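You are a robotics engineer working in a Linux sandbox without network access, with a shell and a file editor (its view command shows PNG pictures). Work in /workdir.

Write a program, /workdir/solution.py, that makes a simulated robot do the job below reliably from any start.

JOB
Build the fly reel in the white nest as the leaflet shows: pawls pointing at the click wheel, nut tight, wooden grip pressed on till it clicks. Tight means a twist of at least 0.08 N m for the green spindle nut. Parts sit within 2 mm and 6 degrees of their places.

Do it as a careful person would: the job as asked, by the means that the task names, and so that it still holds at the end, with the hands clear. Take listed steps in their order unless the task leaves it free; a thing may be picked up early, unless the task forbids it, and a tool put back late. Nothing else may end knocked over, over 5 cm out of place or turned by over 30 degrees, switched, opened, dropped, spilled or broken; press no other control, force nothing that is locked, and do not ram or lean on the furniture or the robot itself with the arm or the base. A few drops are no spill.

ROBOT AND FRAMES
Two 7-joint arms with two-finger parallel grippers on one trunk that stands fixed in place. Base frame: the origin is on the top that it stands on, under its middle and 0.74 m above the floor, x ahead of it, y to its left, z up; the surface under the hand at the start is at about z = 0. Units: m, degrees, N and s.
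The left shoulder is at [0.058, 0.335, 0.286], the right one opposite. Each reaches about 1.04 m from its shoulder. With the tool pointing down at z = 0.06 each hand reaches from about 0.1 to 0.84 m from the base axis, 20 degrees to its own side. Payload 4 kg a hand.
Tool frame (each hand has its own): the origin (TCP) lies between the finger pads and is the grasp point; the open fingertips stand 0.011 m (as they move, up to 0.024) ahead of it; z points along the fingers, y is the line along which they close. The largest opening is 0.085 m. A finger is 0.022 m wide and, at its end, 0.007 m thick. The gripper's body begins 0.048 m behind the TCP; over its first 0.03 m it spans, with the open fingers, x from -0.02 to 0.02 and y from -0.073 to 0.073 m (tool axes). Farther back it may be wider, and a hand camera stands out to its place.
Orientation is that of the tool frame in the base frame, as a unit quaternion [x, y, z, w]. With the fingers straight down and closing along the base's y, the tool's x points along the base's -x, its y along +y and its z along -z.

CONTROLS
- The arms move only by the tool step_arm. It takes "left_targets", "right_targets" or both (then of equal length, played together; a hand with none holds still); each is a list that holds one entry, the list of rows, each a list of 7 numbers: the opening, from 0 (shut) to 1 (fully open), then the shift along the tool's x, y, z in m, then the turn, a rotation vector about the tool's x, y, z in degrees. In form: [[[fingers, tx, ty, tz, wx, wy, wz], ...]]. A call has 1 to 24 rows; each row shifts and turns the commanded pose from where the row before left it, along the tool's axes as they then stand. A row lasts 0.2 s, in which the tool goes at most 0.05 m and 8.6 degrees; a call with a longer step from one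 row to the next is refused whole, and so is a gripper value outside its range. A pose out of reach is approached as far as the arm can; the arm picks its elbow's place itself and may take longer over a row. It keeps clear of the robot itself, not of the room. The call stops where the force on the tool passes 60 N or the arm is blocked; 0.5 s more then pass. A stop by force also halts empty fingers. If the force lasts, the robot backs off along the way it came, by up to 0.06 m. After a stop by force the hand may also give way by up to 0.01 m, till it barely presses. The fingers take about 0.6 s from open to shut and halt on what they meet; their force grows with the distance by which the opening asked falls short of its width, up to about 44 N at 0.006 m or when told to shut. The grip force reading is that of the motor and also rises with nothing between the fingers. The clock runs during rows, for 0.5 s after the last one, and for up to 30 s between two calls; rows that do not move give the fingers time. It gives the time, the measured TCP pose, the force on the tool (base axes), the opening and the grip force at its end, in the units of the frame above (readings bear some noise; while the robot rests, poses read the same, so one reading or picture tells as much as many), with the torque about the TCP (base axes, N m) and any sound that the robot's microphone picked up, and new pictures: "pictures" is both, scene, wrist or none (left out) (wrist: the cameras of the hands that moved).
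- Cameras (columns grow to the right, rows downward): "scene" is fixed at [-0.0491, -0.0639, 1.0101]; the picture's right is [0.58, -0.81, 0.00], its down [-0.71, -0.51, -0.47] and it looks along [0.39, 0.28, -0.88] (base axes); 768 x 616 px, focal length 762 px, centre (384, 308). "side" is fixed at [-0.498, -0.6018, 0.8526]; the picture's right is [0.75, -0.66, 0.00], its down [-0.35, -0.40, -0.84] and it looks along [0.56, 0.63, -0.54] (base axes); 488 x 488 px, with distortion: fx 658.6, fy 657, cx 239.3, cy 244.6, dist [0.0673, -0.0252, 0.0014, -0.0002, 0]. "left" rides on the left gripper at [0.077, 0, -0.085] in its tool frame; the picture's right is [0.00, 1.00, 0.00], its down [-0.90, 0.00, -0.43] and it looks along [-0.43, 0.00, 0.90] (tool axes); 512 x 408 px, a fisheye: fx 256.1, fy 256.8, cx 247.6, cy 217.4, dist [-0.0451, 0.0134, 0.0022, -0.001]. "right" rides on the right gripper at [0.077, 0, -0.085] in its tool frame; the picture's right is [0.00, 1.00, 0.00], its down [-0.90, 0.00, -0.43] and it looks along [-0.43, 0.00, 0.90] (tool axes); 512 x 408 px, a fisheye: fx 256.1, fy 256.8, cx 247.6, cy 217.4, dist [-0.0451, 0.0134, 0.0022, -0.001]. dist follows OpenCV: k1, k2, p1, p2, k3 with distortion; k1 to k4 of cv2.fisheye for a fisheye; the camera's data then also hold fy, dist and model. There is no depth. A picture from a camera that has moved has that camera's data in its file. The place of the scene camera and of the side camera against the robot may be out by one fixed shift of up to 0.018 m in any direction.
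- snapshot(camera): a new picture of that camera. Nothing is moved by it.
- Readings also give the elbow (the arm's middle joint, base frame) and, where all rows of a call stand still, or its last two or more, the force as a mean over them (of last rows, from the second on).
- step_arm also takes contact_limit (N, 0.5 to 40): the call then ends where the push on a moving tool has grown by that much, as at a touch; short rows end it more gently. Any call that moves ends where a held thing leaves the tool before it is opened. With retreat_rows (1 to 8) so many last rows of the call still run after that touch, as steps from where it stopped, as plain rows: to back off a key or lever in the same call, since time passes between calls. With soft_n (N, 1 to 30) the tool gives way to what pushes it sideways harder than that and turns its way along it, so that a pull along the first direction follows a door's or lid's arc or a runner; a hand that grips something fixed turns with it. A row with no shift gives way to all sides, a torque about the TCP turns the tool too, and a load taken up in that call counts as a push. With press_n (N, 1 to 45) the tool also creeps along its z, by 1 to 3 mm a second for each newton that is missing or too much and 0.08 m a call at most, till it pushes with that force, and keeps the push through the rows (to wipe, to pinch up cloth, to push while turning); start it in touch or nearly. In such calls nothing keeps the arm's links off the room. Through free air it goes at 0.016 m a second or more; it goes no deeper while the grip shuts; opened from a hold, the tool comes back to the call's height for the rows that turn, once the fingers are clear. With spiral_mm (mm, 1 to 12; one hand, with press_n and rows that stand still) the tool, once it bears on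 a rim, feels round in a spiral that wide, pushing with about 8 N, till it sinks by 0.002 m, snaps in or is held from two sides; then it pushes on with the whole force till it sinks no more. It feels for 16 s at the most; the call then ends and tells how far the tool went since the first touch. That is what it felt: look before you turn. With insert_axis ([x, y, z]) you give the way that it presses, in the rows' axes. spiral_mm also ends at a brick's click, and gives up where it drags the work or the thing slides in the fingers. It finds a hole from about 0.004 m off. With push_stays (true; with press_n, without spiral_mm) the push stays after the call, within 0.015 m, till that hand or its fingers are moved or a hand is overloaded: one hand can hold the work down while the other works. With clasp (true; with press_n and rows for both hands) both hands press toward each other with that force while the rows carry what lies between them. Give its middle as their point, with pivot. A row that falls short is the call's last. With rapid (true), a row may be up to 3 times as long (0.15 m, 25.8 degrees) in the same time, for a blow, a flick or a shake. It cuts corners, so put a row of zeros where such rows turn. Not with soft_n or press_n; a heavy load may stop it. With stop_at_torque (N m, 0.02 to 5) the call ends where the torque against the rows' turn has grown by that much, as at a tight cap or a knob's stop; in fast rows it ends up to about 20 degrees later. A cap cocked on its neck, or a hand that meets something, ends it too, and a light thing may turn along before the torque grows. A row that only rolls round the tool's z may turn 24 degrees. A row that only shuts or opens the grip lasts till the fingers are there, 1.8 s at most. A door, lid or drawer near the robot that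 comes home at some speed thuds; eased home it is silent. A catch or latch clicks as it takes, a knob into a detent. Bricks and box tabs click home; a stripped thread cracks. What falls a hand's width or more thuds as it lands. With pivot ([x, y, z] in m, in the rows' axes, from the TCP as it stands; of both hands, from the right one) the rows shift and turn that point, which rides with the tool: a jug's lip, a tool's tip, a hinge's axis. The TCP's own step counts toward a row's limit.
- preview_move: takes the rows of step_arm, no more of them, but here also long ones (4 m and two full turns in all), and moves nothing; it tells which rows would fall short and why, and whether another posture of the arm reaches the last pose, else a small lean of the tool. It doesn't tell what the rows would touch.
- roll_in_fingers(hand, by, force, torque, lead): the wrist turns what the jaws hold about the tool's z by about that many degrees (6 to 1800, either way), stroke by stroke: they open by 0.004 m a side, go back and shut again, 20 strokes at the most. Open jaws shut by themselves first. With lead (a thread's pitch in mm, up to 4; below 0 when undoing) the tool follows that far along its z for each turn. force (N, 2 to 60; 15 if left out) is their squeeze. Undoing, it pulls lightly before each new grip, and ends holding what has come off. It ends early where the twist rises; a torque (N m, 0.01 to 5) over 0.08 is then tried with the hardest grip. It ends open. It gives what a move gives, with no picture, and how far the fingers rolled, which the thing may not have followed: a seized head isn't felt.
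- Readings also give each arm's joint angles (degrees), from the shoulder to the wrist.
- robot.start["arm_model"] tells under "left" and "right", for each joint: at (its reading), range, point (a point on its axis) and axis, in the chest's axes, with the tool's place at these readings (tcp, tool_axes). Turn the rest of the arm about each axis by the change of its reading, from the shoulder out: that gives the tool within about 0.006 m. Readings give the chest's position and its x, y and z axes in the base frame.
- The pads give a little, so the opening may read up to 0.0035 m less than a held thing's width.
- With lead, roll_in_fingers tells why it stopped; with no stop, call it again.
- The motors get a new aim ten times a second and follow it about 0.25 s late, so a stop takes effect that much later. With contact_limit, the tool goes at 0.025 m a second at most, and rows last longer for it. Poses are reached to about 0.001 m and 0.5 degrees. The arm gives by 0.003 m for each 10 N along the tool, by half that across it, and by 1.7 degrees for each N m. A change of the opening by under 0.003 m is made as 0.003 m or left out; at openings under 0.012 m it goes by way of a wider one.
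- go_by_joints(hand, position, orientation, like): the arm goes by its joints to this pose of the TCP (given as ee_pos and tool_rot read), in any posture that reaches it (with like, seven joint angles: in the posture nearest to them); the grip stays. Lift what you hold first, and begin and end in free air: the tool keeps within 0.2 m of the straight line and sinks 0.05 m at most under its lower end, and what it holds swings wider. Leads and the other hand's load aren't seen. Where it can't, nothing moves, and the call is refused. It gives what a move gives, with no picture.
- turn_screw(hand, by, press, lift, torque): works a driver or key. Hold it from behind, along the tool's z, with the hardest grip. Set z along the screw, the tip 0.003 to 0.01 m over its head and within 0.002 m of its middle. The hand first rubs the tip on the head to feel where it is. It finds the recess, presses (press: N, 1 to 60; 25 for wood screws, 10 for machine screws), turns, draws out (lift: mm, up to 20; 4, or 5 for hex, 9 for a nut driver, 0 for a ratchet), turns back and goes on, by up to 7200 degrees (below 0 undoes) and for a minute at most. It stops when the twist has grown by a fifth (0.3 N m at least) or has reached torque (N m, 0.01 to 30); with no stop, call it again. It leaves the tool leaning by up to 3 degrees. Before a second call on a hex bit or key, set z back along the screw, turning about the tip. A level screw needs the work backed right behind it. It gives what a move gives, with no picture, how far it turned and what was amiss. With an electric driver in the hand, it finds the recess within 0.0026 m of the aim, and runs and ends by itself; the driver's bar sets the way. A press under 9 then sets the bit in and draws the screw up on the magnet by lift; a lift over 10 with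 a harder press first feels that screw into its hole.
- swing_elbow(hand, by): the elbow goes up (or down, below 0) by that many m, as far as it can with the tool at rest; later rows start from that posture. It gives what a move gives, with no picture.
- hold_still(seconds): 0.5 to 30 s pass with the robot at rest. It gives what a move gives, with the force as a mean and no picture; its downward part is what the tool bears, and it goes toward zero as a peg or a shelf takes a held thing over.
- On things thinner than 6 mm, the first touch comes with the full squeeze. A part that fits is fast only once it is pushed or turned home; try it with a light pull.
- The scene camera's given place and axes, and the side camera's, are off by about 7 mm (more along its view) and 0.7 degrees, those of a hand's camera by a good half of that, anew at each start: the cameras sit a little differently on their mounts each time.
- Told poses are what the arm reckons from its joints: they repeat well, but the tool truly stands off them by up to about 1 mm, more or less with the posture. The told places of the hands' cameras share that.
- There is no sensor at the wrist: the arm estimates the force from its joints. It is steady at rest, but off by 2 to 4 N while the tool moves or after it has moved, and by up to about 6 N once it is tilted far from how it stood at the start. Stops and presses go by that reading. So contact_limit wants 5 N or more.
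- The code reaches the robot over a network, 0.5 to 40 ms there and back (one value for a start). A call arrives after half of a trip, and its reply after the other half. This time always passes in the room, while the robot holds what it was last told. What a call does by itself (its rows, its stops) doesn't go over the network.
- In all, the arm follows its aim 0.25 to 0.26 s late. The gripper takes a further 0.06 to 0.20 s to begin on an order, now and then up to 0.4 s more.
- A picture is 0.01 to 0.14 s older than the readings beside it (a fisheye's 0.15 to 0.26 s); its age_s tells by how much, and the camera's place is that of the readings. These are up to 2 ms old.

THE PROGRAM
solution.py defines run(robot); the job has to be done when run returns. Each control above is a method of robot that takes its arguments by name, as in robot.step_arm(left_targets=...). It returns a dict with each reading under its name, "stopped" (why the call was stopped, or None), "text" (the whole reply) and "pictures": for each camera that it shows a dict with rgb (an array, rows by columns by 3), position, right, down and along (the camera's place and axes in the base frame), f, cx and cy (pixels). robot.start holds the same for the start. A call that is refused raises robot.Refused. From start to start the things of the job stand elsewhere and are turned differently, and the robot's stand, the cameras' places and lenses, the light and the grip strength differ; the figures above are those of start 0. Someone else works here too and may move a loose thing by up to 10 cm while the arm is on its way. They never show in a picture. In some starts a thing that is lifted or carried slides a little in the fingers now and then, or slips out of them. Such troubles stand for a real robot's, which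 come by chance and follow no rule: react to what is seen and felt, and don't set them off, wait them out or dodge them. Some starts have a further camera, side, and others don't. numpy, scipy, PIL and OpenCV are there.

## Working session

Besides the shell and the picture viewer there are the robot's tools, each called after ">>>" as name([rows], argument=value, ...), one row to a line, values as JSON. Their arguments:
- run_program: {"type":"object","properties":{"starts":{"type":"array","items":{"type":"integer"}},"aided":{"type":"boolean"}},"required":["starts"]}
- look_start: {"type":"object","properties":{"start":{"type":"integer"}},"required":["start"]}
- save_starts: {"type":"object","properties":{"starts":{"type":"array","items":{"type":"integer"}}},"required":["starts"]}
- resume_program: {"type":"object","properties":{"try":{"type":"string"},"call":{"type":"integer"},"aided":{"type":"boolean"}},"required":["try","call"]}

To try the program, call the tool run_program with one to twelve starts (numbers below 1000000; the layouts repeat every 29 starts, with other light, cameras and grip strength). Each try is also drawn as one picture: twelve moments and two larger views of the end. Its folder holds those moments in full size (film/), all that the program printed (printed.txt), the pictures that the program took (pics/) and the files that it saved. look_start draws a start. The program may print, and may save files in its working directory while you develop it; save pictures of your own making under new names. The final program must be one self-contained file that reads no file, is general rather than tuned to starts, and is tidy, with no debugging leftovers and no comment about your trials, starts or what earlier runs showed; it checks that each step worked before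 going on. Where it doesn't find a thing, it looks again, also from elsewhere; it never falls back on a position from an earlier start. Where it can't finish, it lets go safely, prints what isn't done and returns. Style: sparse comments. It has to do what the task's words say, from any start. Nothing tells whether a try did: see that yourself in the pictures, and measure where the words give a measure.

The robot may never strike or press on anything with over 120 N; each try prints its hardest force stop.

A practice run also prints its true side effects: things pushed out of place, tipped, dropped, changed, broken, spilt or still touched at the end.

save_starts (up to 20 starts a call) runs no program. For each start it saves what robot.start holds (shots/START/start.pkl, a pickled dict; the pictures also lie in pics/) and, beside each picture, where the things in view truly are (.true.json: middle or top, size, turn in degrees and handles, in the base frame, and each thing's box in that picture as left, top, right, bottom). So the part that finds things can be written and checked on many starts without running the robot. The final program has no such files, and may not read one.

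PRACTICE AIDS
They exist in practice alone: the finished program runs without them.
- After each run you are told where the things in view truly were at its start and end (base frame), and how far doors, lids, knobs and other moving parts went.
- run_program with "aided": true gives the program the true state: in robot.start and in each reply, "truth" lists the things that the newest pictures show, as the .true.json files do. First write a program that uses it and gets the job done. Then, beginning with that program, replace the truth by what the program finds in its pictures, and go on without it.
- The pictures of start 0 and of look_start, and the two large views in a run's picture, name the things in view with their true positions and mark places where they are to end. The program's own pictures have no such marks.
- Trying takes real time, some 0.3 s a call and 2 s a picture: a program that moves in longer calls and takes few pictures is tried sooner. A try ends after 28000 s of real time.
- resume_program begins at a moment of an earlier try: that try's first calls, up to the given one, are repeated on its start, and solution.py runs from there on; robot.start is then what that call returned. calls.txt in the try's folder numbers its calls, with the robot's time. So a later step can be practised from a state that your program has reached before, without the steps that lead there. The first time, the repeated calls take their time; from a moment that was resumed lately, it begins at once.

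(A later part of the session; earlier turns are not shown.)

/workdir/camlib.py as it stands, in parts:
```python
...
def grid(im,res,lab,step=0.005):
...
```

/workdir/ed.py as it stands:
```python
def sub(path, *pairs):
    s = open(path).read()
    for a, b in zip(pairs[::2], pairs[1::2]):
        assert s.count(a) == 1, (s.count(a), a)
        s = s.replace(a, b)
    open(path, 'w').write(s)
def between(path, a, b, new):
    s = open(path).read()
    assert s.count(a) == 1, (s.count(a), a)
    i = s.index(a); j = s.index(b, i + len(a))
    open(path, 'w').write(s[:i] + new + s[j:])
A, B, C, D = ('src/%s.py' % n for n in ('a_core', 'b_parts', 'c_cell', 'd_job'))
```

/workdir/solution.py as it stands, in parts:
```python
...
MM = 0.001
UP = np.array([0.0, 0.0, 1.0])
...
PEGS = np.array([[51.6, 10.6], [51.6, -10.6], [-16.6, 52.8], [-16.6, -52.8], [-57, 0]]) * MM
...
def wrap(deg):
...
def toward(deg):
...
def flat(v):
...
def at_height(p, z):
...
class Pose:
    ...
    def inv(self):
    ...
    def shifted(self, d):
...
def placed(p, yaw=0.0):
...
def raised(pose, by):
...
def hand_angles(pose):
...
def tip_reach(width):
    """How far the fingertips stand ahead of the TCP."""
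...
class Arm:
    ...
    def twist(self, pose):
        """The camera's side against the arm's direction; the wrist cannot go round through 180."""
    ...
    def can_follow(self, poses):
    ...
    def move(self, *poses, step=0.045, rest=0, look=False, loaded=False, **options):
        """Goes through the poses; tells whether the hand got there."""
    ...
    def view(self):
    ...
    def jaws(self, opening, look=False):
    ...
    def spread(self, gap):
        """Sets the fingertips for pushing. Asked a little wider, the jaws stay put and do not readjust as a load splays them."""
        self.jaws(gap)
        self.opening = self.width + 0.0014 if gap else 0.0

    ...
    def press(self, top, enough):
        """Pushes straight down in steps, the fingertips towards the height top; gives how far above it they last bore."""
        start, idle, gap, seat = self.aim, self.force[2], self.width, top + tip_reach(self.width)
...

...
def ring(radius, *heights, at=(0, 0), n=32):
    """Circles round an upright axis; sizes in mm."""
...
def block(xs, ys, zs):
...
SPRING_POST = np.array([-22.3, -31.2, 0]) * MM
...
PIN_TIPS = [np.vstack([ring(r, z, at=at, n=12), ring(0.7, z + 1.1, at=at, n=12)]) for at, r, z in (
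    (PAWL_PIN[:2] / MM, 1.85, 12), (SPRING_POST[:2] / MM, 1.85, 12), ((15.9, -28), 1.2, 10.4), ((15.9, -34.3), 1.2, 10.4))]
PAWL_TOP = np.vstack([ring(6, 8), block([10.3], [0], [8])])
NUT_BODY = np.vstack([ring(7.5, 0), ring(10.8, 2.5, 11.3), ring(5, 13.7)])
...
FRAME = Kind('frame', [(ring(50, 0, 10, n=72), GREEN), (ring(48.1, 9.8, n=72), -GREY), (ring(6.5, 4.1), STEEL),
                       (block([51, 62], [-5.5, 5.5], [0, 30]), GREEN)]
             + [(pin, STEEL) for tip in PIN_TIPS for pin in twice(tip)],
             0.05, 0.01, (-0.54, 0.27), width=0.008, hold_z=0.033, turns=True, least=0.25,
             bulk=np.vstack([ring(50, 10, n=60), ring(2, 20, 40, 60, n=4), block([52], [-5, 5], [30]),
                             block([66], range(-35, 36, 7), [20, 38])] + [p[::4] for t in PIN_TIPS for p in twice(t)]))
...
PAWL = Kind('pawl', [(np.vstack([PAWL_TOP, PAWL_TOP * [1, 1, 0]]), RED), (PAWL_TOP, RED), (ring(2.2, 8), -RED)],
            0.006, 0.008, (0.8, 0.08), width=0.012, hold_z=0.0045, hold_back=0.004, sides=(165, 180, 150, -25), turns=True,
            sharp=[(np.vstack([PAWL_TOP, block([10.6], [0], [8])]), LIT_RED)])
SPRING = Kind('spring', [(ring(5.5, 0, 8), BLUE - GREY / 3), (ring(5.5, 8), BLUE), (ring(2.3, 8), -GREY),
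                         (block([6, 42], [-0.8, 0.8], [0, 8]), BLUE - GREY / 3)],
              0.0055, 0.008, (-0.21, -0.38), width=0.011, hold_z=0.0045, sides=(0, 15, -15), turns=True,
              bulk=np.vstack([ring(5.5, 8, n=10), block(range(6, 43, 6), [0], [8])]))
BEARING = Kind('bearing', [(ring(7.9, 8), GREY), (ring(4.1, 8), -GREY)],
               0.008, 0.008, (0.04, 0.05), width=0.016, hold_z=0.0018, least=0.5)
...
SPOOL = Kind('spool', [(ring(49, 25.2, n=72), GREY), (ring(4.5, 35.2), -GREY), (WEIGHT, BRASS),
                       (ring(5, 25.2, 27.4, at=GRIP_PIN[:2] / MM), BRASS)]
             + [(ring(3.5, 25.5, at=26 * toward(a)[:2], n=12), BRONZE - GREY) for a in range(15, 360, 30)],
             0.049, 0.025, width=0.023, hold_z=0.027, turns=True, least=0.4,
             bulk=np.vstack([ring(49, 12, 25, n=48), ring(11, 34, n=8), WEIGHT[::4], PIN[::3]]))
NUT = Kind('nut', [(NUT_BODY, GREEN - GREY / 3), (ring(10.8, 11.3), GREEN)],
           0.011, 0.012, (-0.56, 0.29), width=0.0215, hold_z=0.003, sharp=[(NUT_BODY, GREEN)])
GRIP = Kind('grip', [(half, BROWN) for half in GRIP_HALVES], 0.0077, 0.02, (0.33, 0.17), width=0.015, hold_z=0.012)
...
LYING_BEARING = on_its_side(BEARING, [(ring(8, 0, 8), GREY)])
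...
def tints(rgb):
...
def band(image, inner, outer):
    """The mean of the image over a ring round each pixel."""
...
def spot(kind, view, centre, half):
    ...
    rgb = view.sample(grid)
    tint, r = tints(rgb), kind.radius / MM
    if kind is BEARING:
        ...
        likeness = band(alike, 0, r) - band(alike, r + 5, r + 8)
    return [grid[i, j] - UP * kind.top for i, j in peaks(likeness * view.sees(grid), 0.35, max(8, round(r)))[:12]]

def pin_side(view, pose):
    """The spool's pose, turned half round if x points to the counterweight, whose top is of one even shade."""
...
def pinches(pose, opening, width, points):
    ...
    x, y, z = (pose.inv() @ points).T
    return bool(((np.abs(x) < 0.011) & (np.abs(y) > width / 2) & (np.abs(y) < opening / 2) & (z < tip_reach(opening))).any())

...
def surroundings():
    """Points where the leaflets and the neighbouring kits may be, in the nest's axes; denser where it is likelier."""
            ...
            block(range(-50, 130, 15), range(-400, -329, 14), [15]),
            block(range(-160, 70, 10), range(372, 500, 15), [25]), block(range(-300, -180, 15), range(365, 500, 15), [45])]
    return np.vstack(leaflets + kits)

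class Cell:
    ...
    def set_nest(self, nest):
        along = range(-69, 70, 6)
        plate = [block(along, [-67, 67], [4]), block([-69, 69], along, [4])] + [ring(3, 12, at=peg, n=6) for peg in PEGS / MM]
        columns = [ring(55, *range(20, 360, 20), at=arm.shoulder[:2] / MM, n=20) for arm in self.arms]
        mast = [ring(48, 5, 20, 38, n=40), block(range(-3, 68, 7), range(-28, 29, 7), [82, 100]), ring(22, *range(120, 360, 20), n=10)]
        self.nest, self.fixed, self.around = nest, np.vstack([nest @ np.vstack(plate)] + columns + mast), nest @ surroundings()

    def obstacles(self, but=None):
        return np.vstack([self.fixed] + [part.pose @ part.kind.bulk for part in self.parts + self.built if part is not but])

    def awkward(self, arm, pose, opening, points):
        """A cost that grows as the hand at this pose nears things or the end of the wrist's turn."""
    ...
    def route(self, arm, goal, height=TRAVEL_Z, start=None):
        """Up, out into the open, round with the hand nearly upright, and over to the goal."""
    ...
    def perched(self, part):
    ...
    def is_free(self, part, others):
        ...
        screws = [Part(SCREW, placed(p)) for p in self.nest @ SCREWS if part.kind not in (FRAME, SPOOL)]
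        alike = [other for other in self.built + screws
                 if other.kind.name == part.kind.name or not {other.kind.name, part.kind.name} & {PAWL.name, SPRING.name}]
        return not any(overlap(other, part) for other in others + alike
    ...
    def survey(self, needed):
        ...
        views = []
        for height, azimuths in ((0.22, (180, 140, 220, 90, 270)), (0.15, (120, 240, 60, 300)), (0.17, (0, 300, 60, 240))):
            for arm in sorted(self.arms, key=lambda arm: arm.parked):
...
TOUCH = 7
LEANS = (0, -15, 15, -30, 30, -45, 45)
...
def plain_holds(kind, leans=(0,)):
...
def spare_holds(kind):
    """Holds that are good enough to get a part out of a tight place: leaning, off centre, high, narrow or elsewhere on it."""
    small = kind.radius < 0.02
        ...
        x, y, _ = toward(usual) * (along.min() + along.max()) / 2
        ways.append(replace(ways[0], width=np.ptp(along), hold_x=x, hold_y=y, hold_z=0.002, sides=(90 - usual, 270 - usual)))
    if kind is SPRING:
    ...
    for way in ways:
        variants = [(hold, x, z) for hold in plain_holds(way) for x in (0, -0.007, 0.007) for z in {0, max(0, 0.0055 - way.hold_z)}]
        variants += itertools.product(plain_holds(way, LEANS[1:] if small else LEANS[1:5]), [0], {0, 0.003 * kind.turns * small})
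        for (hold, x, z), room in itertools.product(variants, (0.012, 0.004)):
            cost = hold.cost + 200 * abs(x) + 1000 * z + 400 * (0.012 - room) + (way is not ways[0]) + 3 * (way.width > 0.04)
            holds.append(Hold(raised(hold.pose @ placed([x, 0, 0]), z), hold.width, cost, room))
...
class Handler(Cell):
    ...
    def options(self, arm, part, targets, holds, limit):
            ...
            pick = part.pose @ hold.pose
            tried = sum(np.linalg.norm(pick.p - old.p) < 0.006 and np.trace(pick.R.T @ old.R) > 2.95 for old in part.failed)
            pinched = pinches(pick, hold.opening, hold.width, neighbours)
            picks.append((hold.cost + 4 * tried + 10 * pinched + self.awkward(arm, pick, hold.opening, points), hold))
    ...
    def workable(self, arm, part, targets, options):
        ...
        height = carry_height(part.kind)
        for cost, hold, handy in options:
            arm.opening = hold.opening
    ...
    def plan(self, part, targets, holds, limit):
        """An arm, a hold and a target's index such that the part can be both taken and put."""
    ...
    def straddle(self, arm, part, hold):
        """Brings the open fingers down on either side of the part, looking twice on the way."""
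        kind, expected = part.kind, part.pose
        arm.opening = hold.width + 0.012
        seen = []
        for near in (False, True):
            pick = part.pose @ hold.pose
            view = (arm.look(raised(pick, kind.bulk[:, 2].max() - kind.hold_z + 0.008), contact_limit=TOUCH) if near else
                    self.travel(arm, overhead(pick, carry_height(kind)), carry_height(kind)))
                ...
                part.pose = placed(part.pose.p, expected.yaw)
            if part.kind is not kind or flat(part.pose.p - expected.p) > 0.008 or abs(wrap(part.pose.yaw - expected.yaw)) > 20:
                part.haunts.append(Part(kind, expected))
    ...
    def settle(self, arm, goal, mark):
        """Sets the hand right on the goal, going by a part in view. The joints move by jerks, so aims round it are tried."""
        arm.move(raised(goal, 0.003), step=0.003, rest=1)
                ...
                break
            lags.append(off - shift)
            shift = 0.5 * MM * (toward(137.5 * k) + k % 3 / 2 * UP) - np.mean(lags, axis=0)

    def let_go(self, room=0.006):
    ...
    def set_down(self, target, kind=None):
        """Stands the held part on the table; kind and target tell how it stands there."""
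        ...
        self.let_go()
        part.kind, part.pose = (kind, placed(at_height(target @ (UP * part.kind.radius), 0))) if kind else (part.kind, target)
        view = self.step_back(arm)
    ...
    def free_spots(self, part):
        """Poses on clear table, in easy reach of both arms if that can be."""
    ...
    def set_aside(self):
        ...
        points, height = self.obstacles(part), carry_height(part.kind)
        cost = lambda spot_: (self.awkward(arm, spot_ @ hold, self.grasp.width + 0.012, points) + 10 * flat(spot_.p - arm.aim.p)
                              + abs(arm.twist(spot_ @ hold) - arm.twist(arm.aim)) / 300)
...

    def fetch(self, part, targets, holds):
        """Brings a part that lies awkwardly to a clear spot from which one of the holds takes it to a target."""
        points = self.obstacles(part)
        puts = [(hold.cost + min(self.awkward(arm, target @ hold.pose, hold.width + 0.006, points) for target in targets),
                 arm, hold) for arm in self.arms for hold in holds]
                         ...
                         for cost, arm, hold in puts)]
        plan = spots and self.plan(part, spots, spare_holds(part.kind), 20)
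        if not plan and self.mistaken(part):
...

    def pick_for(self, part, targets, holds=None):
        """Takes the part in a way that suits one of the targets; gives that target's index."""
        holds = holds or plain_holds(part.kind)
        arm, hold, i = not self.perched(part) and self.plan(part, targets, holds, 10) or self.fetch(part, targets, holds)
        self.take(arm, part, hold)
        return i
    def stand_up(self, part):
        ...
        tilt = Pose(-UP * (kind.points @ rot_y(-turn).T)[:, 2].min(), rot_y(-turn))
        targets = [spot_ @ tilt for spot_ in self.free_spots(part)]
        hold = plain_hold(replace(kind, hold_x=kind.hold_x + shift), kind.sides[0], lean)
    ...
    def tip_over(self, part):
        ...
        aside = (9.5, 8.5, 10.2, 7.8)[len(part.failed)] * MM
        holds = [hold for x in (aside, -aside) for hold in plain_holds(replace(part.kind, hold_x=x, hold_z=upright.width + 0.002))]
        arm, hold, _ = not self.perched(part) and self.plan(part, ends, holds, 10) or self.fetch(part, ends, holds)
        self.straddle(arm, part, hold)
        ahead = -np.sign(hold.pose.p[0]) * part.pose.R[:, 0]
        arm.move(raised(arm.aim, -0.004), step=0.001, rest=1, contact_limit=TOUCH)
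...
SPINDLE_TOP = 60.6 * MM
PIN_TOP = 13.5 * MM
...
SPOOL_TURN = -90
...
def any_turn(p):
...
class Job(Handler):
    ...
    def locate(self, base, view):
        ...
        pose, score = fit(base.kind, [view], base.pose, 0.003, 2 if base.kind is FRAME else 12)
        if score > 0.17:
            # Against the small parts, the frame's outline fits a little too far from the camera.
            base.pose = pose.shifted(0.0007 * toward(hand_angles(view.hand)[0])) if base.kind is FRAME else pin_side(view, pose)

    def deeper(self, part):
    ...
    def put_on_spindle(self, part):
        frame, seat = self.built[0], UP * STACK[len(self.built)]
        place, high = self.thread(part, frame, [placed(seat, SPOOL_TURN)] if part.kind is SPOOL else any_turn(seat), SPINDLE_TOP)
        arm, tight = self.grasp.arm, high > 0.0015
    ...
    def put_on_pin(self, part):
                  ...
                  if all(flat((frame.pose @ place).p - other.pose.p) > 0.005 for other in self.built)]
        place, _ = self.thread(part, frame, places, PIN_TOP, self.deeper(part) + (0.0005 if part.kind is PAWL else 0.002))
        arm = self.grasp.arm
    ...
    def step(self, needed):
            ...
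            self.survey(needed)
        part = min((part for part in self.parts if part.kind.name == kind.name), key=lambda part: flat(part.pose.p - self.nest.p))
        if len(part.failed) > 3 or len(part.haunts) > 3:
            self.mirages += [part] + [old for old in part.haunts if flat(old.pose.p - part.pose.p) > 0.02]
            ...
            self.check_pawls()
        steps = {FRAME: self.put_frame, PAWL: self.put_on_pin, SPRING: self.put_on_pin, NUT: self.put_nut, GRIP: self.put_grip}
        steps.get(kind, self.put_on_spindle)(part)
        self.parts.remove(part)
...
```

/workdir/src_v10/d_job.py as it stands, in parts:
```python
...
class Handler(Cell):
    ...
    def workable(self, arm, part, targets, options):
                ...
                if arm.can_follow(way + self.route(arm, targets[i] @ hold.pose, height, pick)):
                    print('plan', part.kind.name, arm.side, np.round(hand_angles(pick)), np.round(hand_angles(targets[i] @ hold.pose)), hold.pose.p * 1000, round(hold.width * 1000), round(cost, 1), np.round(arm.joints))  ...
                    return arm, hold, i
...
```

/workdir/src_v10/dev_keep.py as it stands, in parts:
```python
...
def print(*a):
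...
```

```bash
cd /workdir && python3 - <<'E'
from ed import *
sub(A,'''        """Sets the fingertips for pushing. Asked a little wider, the jaws stay put and do not readjust as a load splays them."""
        self.jaws(gap)
''','''        """Sets the fingertips for pushing."""
        self.jaws(gap)
        # Asked a little wider, the jaws stay put and do not readjust as a load splays them.
''','Pushes straight down in steps, the fingertips towards the height top; gives how far above it they last bore.','Pushes the fingertips down in steps towards the height top; gives how far above it they last bore.')
sub(B,'''(SPRING_POST[:2] / MM, 1.85, 12), ((15.9, -28)''','''(SPRING_POST[:2] / MM, 1.85, 12),
    ((15.9, -28)''',
'''hold_back=0.004, sides=(165, 180, 150, -25), turns=True,
            sharp''','''hold_back=0.004, sides=(165, 180, 150, -25),
            turns=True, sharp''')
between(B,"    tint, r = tints(rgb), kind.radius / MM","    return [grid[i, j] - UP",'''    tint, grey, r = tints(rgb), np.log(rgb.mean(2) + 8), kind.radius / MM
    unlike = np.linalg.norm(tint - (kind.tint or 0), axis=2)
    if kind is BEARING:
        face = band(grey, 5, 7)
        likeness = np.minimum(face - band(grey, 0, 2.5), 5 * (face - band(grey, 9, 11)) + 0.2)
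        likeness *= 2 * (band(unlike, 5, 7) < 0.13)
    elif kind is LYING_BEARING:
        likeness = 1.5 * (band(grey, 0, 4) - band(grey, 11, 14)) * (band(unlike, 0, 4) < 0.13)
    elif kind is SPOOL:
        holes = tint.sum(2) > 0.42
        likeness = 4 * (band(holes, 24, 28) - band(holes, 30, 35) - band(holes, 14, 21))
    else:
        alike = unlike < 0.05 + 0.27 * np.linalg.norm(kind.tint)
        likeness = band(alike, 0, r) - band(alike, r + 5, r + 8)
''')
sub(C,'''    return bool(((np.abs(x) < 0.011) & (np.abs(y) > width / 2) & (np.abs(y) < opening / 2) & (z < tip_reach(opening))).any())''',
'''    swept = (np.abs(y) > width / 2) & (np.abs(y) < opening / 2)
    return bool((swept & (np.abs(x) < 0.011) & (z < tip_reach(opening))).any())''',
'''[25]), block(range(-300''','''[25]),
            block(range(-300''',
'''block([-69, 69], along, [4])] + [ring(3, 12, at=peg, n=6) for peg in PEGS / MM]
''','''block([-69, 69], along, [4])]
        pegs = [ring(3, 12, at=peg, n=6) for peg in PEGS / MM]
''','''[82, 100]), ring(22''','''[82, 100]),
                ring(22''',
'''        self.nest, self.fixed, self.around = nest, np.vstack([nest @ np.vstack(plate)] + columns + mast), nest @ surroundings()''',
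'''        self.nest, self.around = nest, nest @ surroundings()
        self.fixed = np.vstack([nest @ np.vstack(plate + pegs)] + columns + mast)''',
'''        return np.vstack([self.fixed] + [part.pose @ part.kind.bulk for part in self.parts + self.built if part is not but])''',
'''        others = [part for part in self.parts + self.built if part is not but]
        return np.vstack([self.fixed] + [part.pose @ part.kind.bulk for part in others])''',
'''        alike = [other for other in self.built + screws
                 if other.kind.name == part.kind.name or not {other.kind.name, part.kind.name} & {PAWL.name, SPRING.name}]''',
'''        alike = [other for other in self.built + screws if other.kind.name == part.kind.name
                 or not {other.kind.name, part.kind.name} & {PAWL.name, SPRING.name}]''',
'''        for height, azimuths in ((0.22, (180, 140, 220, 90, 270)), (0.15, (120, 240, 60, 300)), (0.17, (0, 300, 60, 240))):''',
'''        rounds = {0.22: (180, 140, 220, 90, 270), 0.15: (120, 240, 60, 300), 0.17: (0, 300, 60, 240)}
        for height, azimuths in rounds.items():''')
sub(D,'Holds that are good enough to get a part out of a tight place: leaning, off centre, high, narrow or elsewhere on it.','Holds that will do to get a part out of a tight place: leaning, off centre, high, narrow or elsewhere on it.',
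'''        ways.append(replace(ways[0], width=np.ptp(along), hold_x=x, hold_y=y, hold_z=0.002, sides=(90 - usual, 270 - usual)))''',
'''        crosswise = (90 - usual, 270 - usual)
        ways.append(replace(ways[0], width=np.ptp(along), hold_x=x, hold_y=y, hold_z=0.002, sides=crosswise))''',
'''        variants = [(hold, x, z) for hold in plain_holds(way) for x in (0, -0.007, 0.007) for z in {0, max(0, 0.0055 - way.hold_z)}]
        variants += itertools.product(plain_holds(way, LEANS[1:] if small else LEANS[1:5]), [0], {0, 0.003 * kind.turns * small})
''','''        leaning = plain_holds(way, LEANS[1:] if small else LEANS[1:5])
        variants = list(itertools.product(plain_holds(way), (0, -0.007, 0.007), {0, max(0, 0.0055 - way.hold_z)}))
        variants += itertools.product(leaning, [0], {0, 0.003 * kind.turns * small})
        unusual = (way is not ways[0]) + 3 * (way.width > 0.04)
''',''' + 400 * (0.012 - room) + (way is not ways[0]) + 3 * (way.width > 0.04)''',''' + 400 * (0.012 - room) + unusual''',
'''> 2.95 for old in part.failed)''','''> 2.95
                        for old in part.failed)''',
'''        for cost, hold, handy in options:''','''        for _, hold, handy in options:''','''round(hold.width * 1000), round(cost, 1)''','''round(hold.width * 1000), round(_, 1)''',
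'''        kind, expected = part.kind, part.pose
        arm.opening''','''        kind, expected = part.kind, part.pose
        clear = kind.bulk[:, 2].max() - kind.hold_z + 0.008
        arm.opening''','''raised(pick, kind.bulk[:, 2].max() - kind.hold_z + 0.008)''','raised(pick, clear)',
'''            if part.kind is not kind or flat(part.pose.p - expected.p) > 0.008 or abs(wrap(part.pose.yaw - expected.yaw)) > 20:''',
'''            moved = expected.inv() @ part.pose
            if part.kind is not kind or flat(moved.p) > 0.008 or abs(moved.yaw) > 20:''',
'''        """Sets the hand right on the goal, going by a part in view. The joints move by jerks, so aims round it are tried."""''',
'''        """Sets the hand right on the goal, going by a part in view."""''',
'''            lags.append(off - shift)
''','''            # The joints move by small jerks, so aims round the goal are tried.
            lags.append(off - shift)
''',
'''        part.kind, part.pose = (kind, placed(at_height(target @ (UP * part.kind.radius), 0))) if kind else (part.kind, target)''',
'''        part.pose = placed(at_height(target @ (UP * part.kind.radius), 0)) if kind else target
        part.kind = kind or part.kind''')
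between(D,"        cost = lambda spot_:","    def fetch",'''
        def cost(put):
            return (self.awkward(arm, put, self.grasp.width + 0.012, points) + 10 * flat(put @ self.grasp.held.p - arm.aim.p)
                    + abs(arm.twist(put) - arm.twist(arm.aim)) / 300)

        handy = sorted(self.free_spots(part), key=lambda free: cost(free @ hold))[:6]
        good = (free for free in handy if cost(free @ hold) < 20 and arm.can_follow(self.route(arm, free @ hold, height)))
        self.set_down(next(good, part.pose))

''')
sub(D,'''            return (self.awkward(arm, put, self.grasp.width + 0.012, points) + 10 * flat(put @ self.grasp.held.p - arm.aim.p)
                    + abs(arm.twist(put) - arm.twist(arm.aim)) / 300)
''','''            way, turn = flat(put @ self.grasp.held.p - arm.aim.p), abs(arm.twist(put) - arm.twist(arm.aim))
            return self.awkward(arm, put, self.grasp.width + 0.012, points) + 10 * way + turn / 300
''','''        good = (free for free in handy if cost(free @ hold) < 20 and arm.can_follow(self.route(arm, free @ hold, height)))''',
'''        good = (free for free in handy
                if cost(free @ hold) < 20 and arm.can_follow(self.route(arm, free @ hold, height)))''')
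between(D,"        puts = [(hold.cost + min(","        plan = spots and",'''        puts = [(hold.cost + min(self.awkward(arm, goal @ hold.pose, hold.width + 0.006, points) for goal in targets),
                 arm, hold) for arm in self.arms for hold in holds]
        least = min(put[0] for put in puts)
        spots = [free for free in self.free_spots(part) if all(flat(free.p - old) > 0.02 for old in part.stops)
                 and any(cost < least + 2 and self.awkward(arm, free @ hold.pose, hold.opening, points) < 1
                         for cost, arm, hold in puts)]
''')
sub(D,'''    def pick_for(self, part, targets, holds=None):
        """Takes the part in a way that suits one of the targets; gives that target's index."""
        holds = holds or plain_holds(part.kind)
        arm, hold, i = not self.perched(part) and self.plan(part, targets, holds, 10) or self.fetch(part, targets, holds)
''','''    def plan_or_fetch(self, part, targets, holds):
        return not self.perched(part) and self.plan(part, targets, holds, 10) or self.fetch(part, targets, holds)

    def pick_for(self, part, targets, holds):
        """Takes the part in a way that suits one of the targets; gives that target's index."""
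        arm, hold, i = self.plan_or_fetch(part, targets, holds)
''','''[spot_ @ tilt for spot_ in''','''[free @ tilt for free in''',
'''        holds = [hold for x in (aside, -aside) for hold in plain_holds(replace(part.kind, hold_x=x, hold_z=upright.width + 0.002))]
        arm, hold, _ = not self.perched(part) and self.plan(part, ends, holds, 10) or self.fetch(part, ends, holds)
''','''        holds = [hold for x in (aside, -aside)
                 for hold in plain_holds(replace(part.kind, hold_x=x, hold_z=upright.width + 0.002))]
        arm, hold, _ = self.plan_or_fetch(part, ends, holds)
''','''        if score > 0.17:
            # Against the small parts, the frame's outline fits a little too far from the camera.
            base.pose = pose.shifted(0.0007 * toward(hand_angles(view.hand)[0])) if base.kind is FRAME else pin_side(view, pose)
''','''        if score > 0.17 and base.kind is FRAME:
            # Against the small parts, the frame's outline fits a little too far from the camera.
            base.pose = pose.shifted(0.0007 * toward(hand_angles(view.hand)[0]))
        elif score > 0.17:
            base.pose = pin_side(view, pose)
''','''        place, high = self.thread(part, frame, [placed(seat, SPOOL_TURN)] if part.kind is SPOOL else any_turn(seat), SPINDLE_TOP)''',
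'''        places = [placed(seat, SPOOL_TURN)] if part.kind is SPOOL else any_turn(seat)
        place, high = self.thread(part, frame, places, SPINDLE_TOP)''',
'''        place, _ = self.thread(part, frame, places, PIN_TOP, self.deeper(part) + (0.0005 if part.kind is PAWL else 0.002))''',
'''        drop = self.deeper(part) + (0.0005 if part.kind is PAWL else 0.002)
        place, _ = self.thread(part, frame, places, PIN_TOP, drop)''',
'''        part = min((part for part in self.parts if part.kind.name == kind.name), key=lambda part: flat(part.pose.p - self.nest.p))''',
'''        part = min((part for part in self.parts if part.kind.name == kind.name),
                   key=lambda part: flat(part.pose.p - self.nest.p))''',
'''SPRING: self.put_on_pin, NUT: self.put_nut, GRIP''','''SPRING: self.put_on_pin,
                 NUT: self.put_nut, GRIP''')
E
./mk.sh final; awk 'length>120 {print NR": "$0}' solution.py; grep -n 'pick_for\|spot_' solution.py; tail -32 solution.py
```

```text
1721 solution.py
1394:    def pick_for(self, part, targets, holds):
1406:        self.set_down(targets[self.pick_for(part, targets, [replace(hold, cost=1.5)])], result)
1481:        place = places[self.pick_for(part, [raised(base.pose @ place, guided) for place in places], holds)]
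1515:        self.pick_for(part, [self.nest @ placed(SEAT)], plain_holds(FRAME, LEANS[:5]))
        while len(self.built) < len(ORDER):
            needed = ORDER[len(self.built):]
            for _ in range(16):
                try:
                    if self.grasp:
                        self.set_aside()
                    self.step(needed)
                    break
                except Again as why:
                    print(f'The {needed[0].name} once more: {why}.')
            else:
                raise Trouble(f'the {needed[0].name} could not be fitted')

    def withdraw(self):
        """Frees the hands and takes them away from the work."""
        if self.grasp:
            try:
                self.set_aside()
            except Again as why:
                print(f'While putting the part down: {why}.')
        for arm in self.arms:
            self.park(arm)


def run(robot):
    job = Job(robot)
    try:
        job.build()
        print('The fly reel is built.')
    except (Trouble, robot.Refused) as trouble:
        print(f'Not done: {trouble}. Still to fit:', ', '.join(kind.name for kind in ORDER[len(job.built):]))
    job.withdraw()
```

```bash
cd /workdir && python3 - <<'E'
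from ed import *
sub(D,'''                print(f'While putting the part down: {why}.')
''','''                print(f'While putting the part down: {why}.')
        if self.grasp:
            arm = self.grasp.arm
            arm.move(Pose(at_height(arm.aim.p, 0.02), arm.aim.R), step=0.004, contact_limit=TOUCH)
            self.let_go()
''')
E
./mk.sh final; cp solution.py final_v1.py
```

```text
1725 solution.py
```

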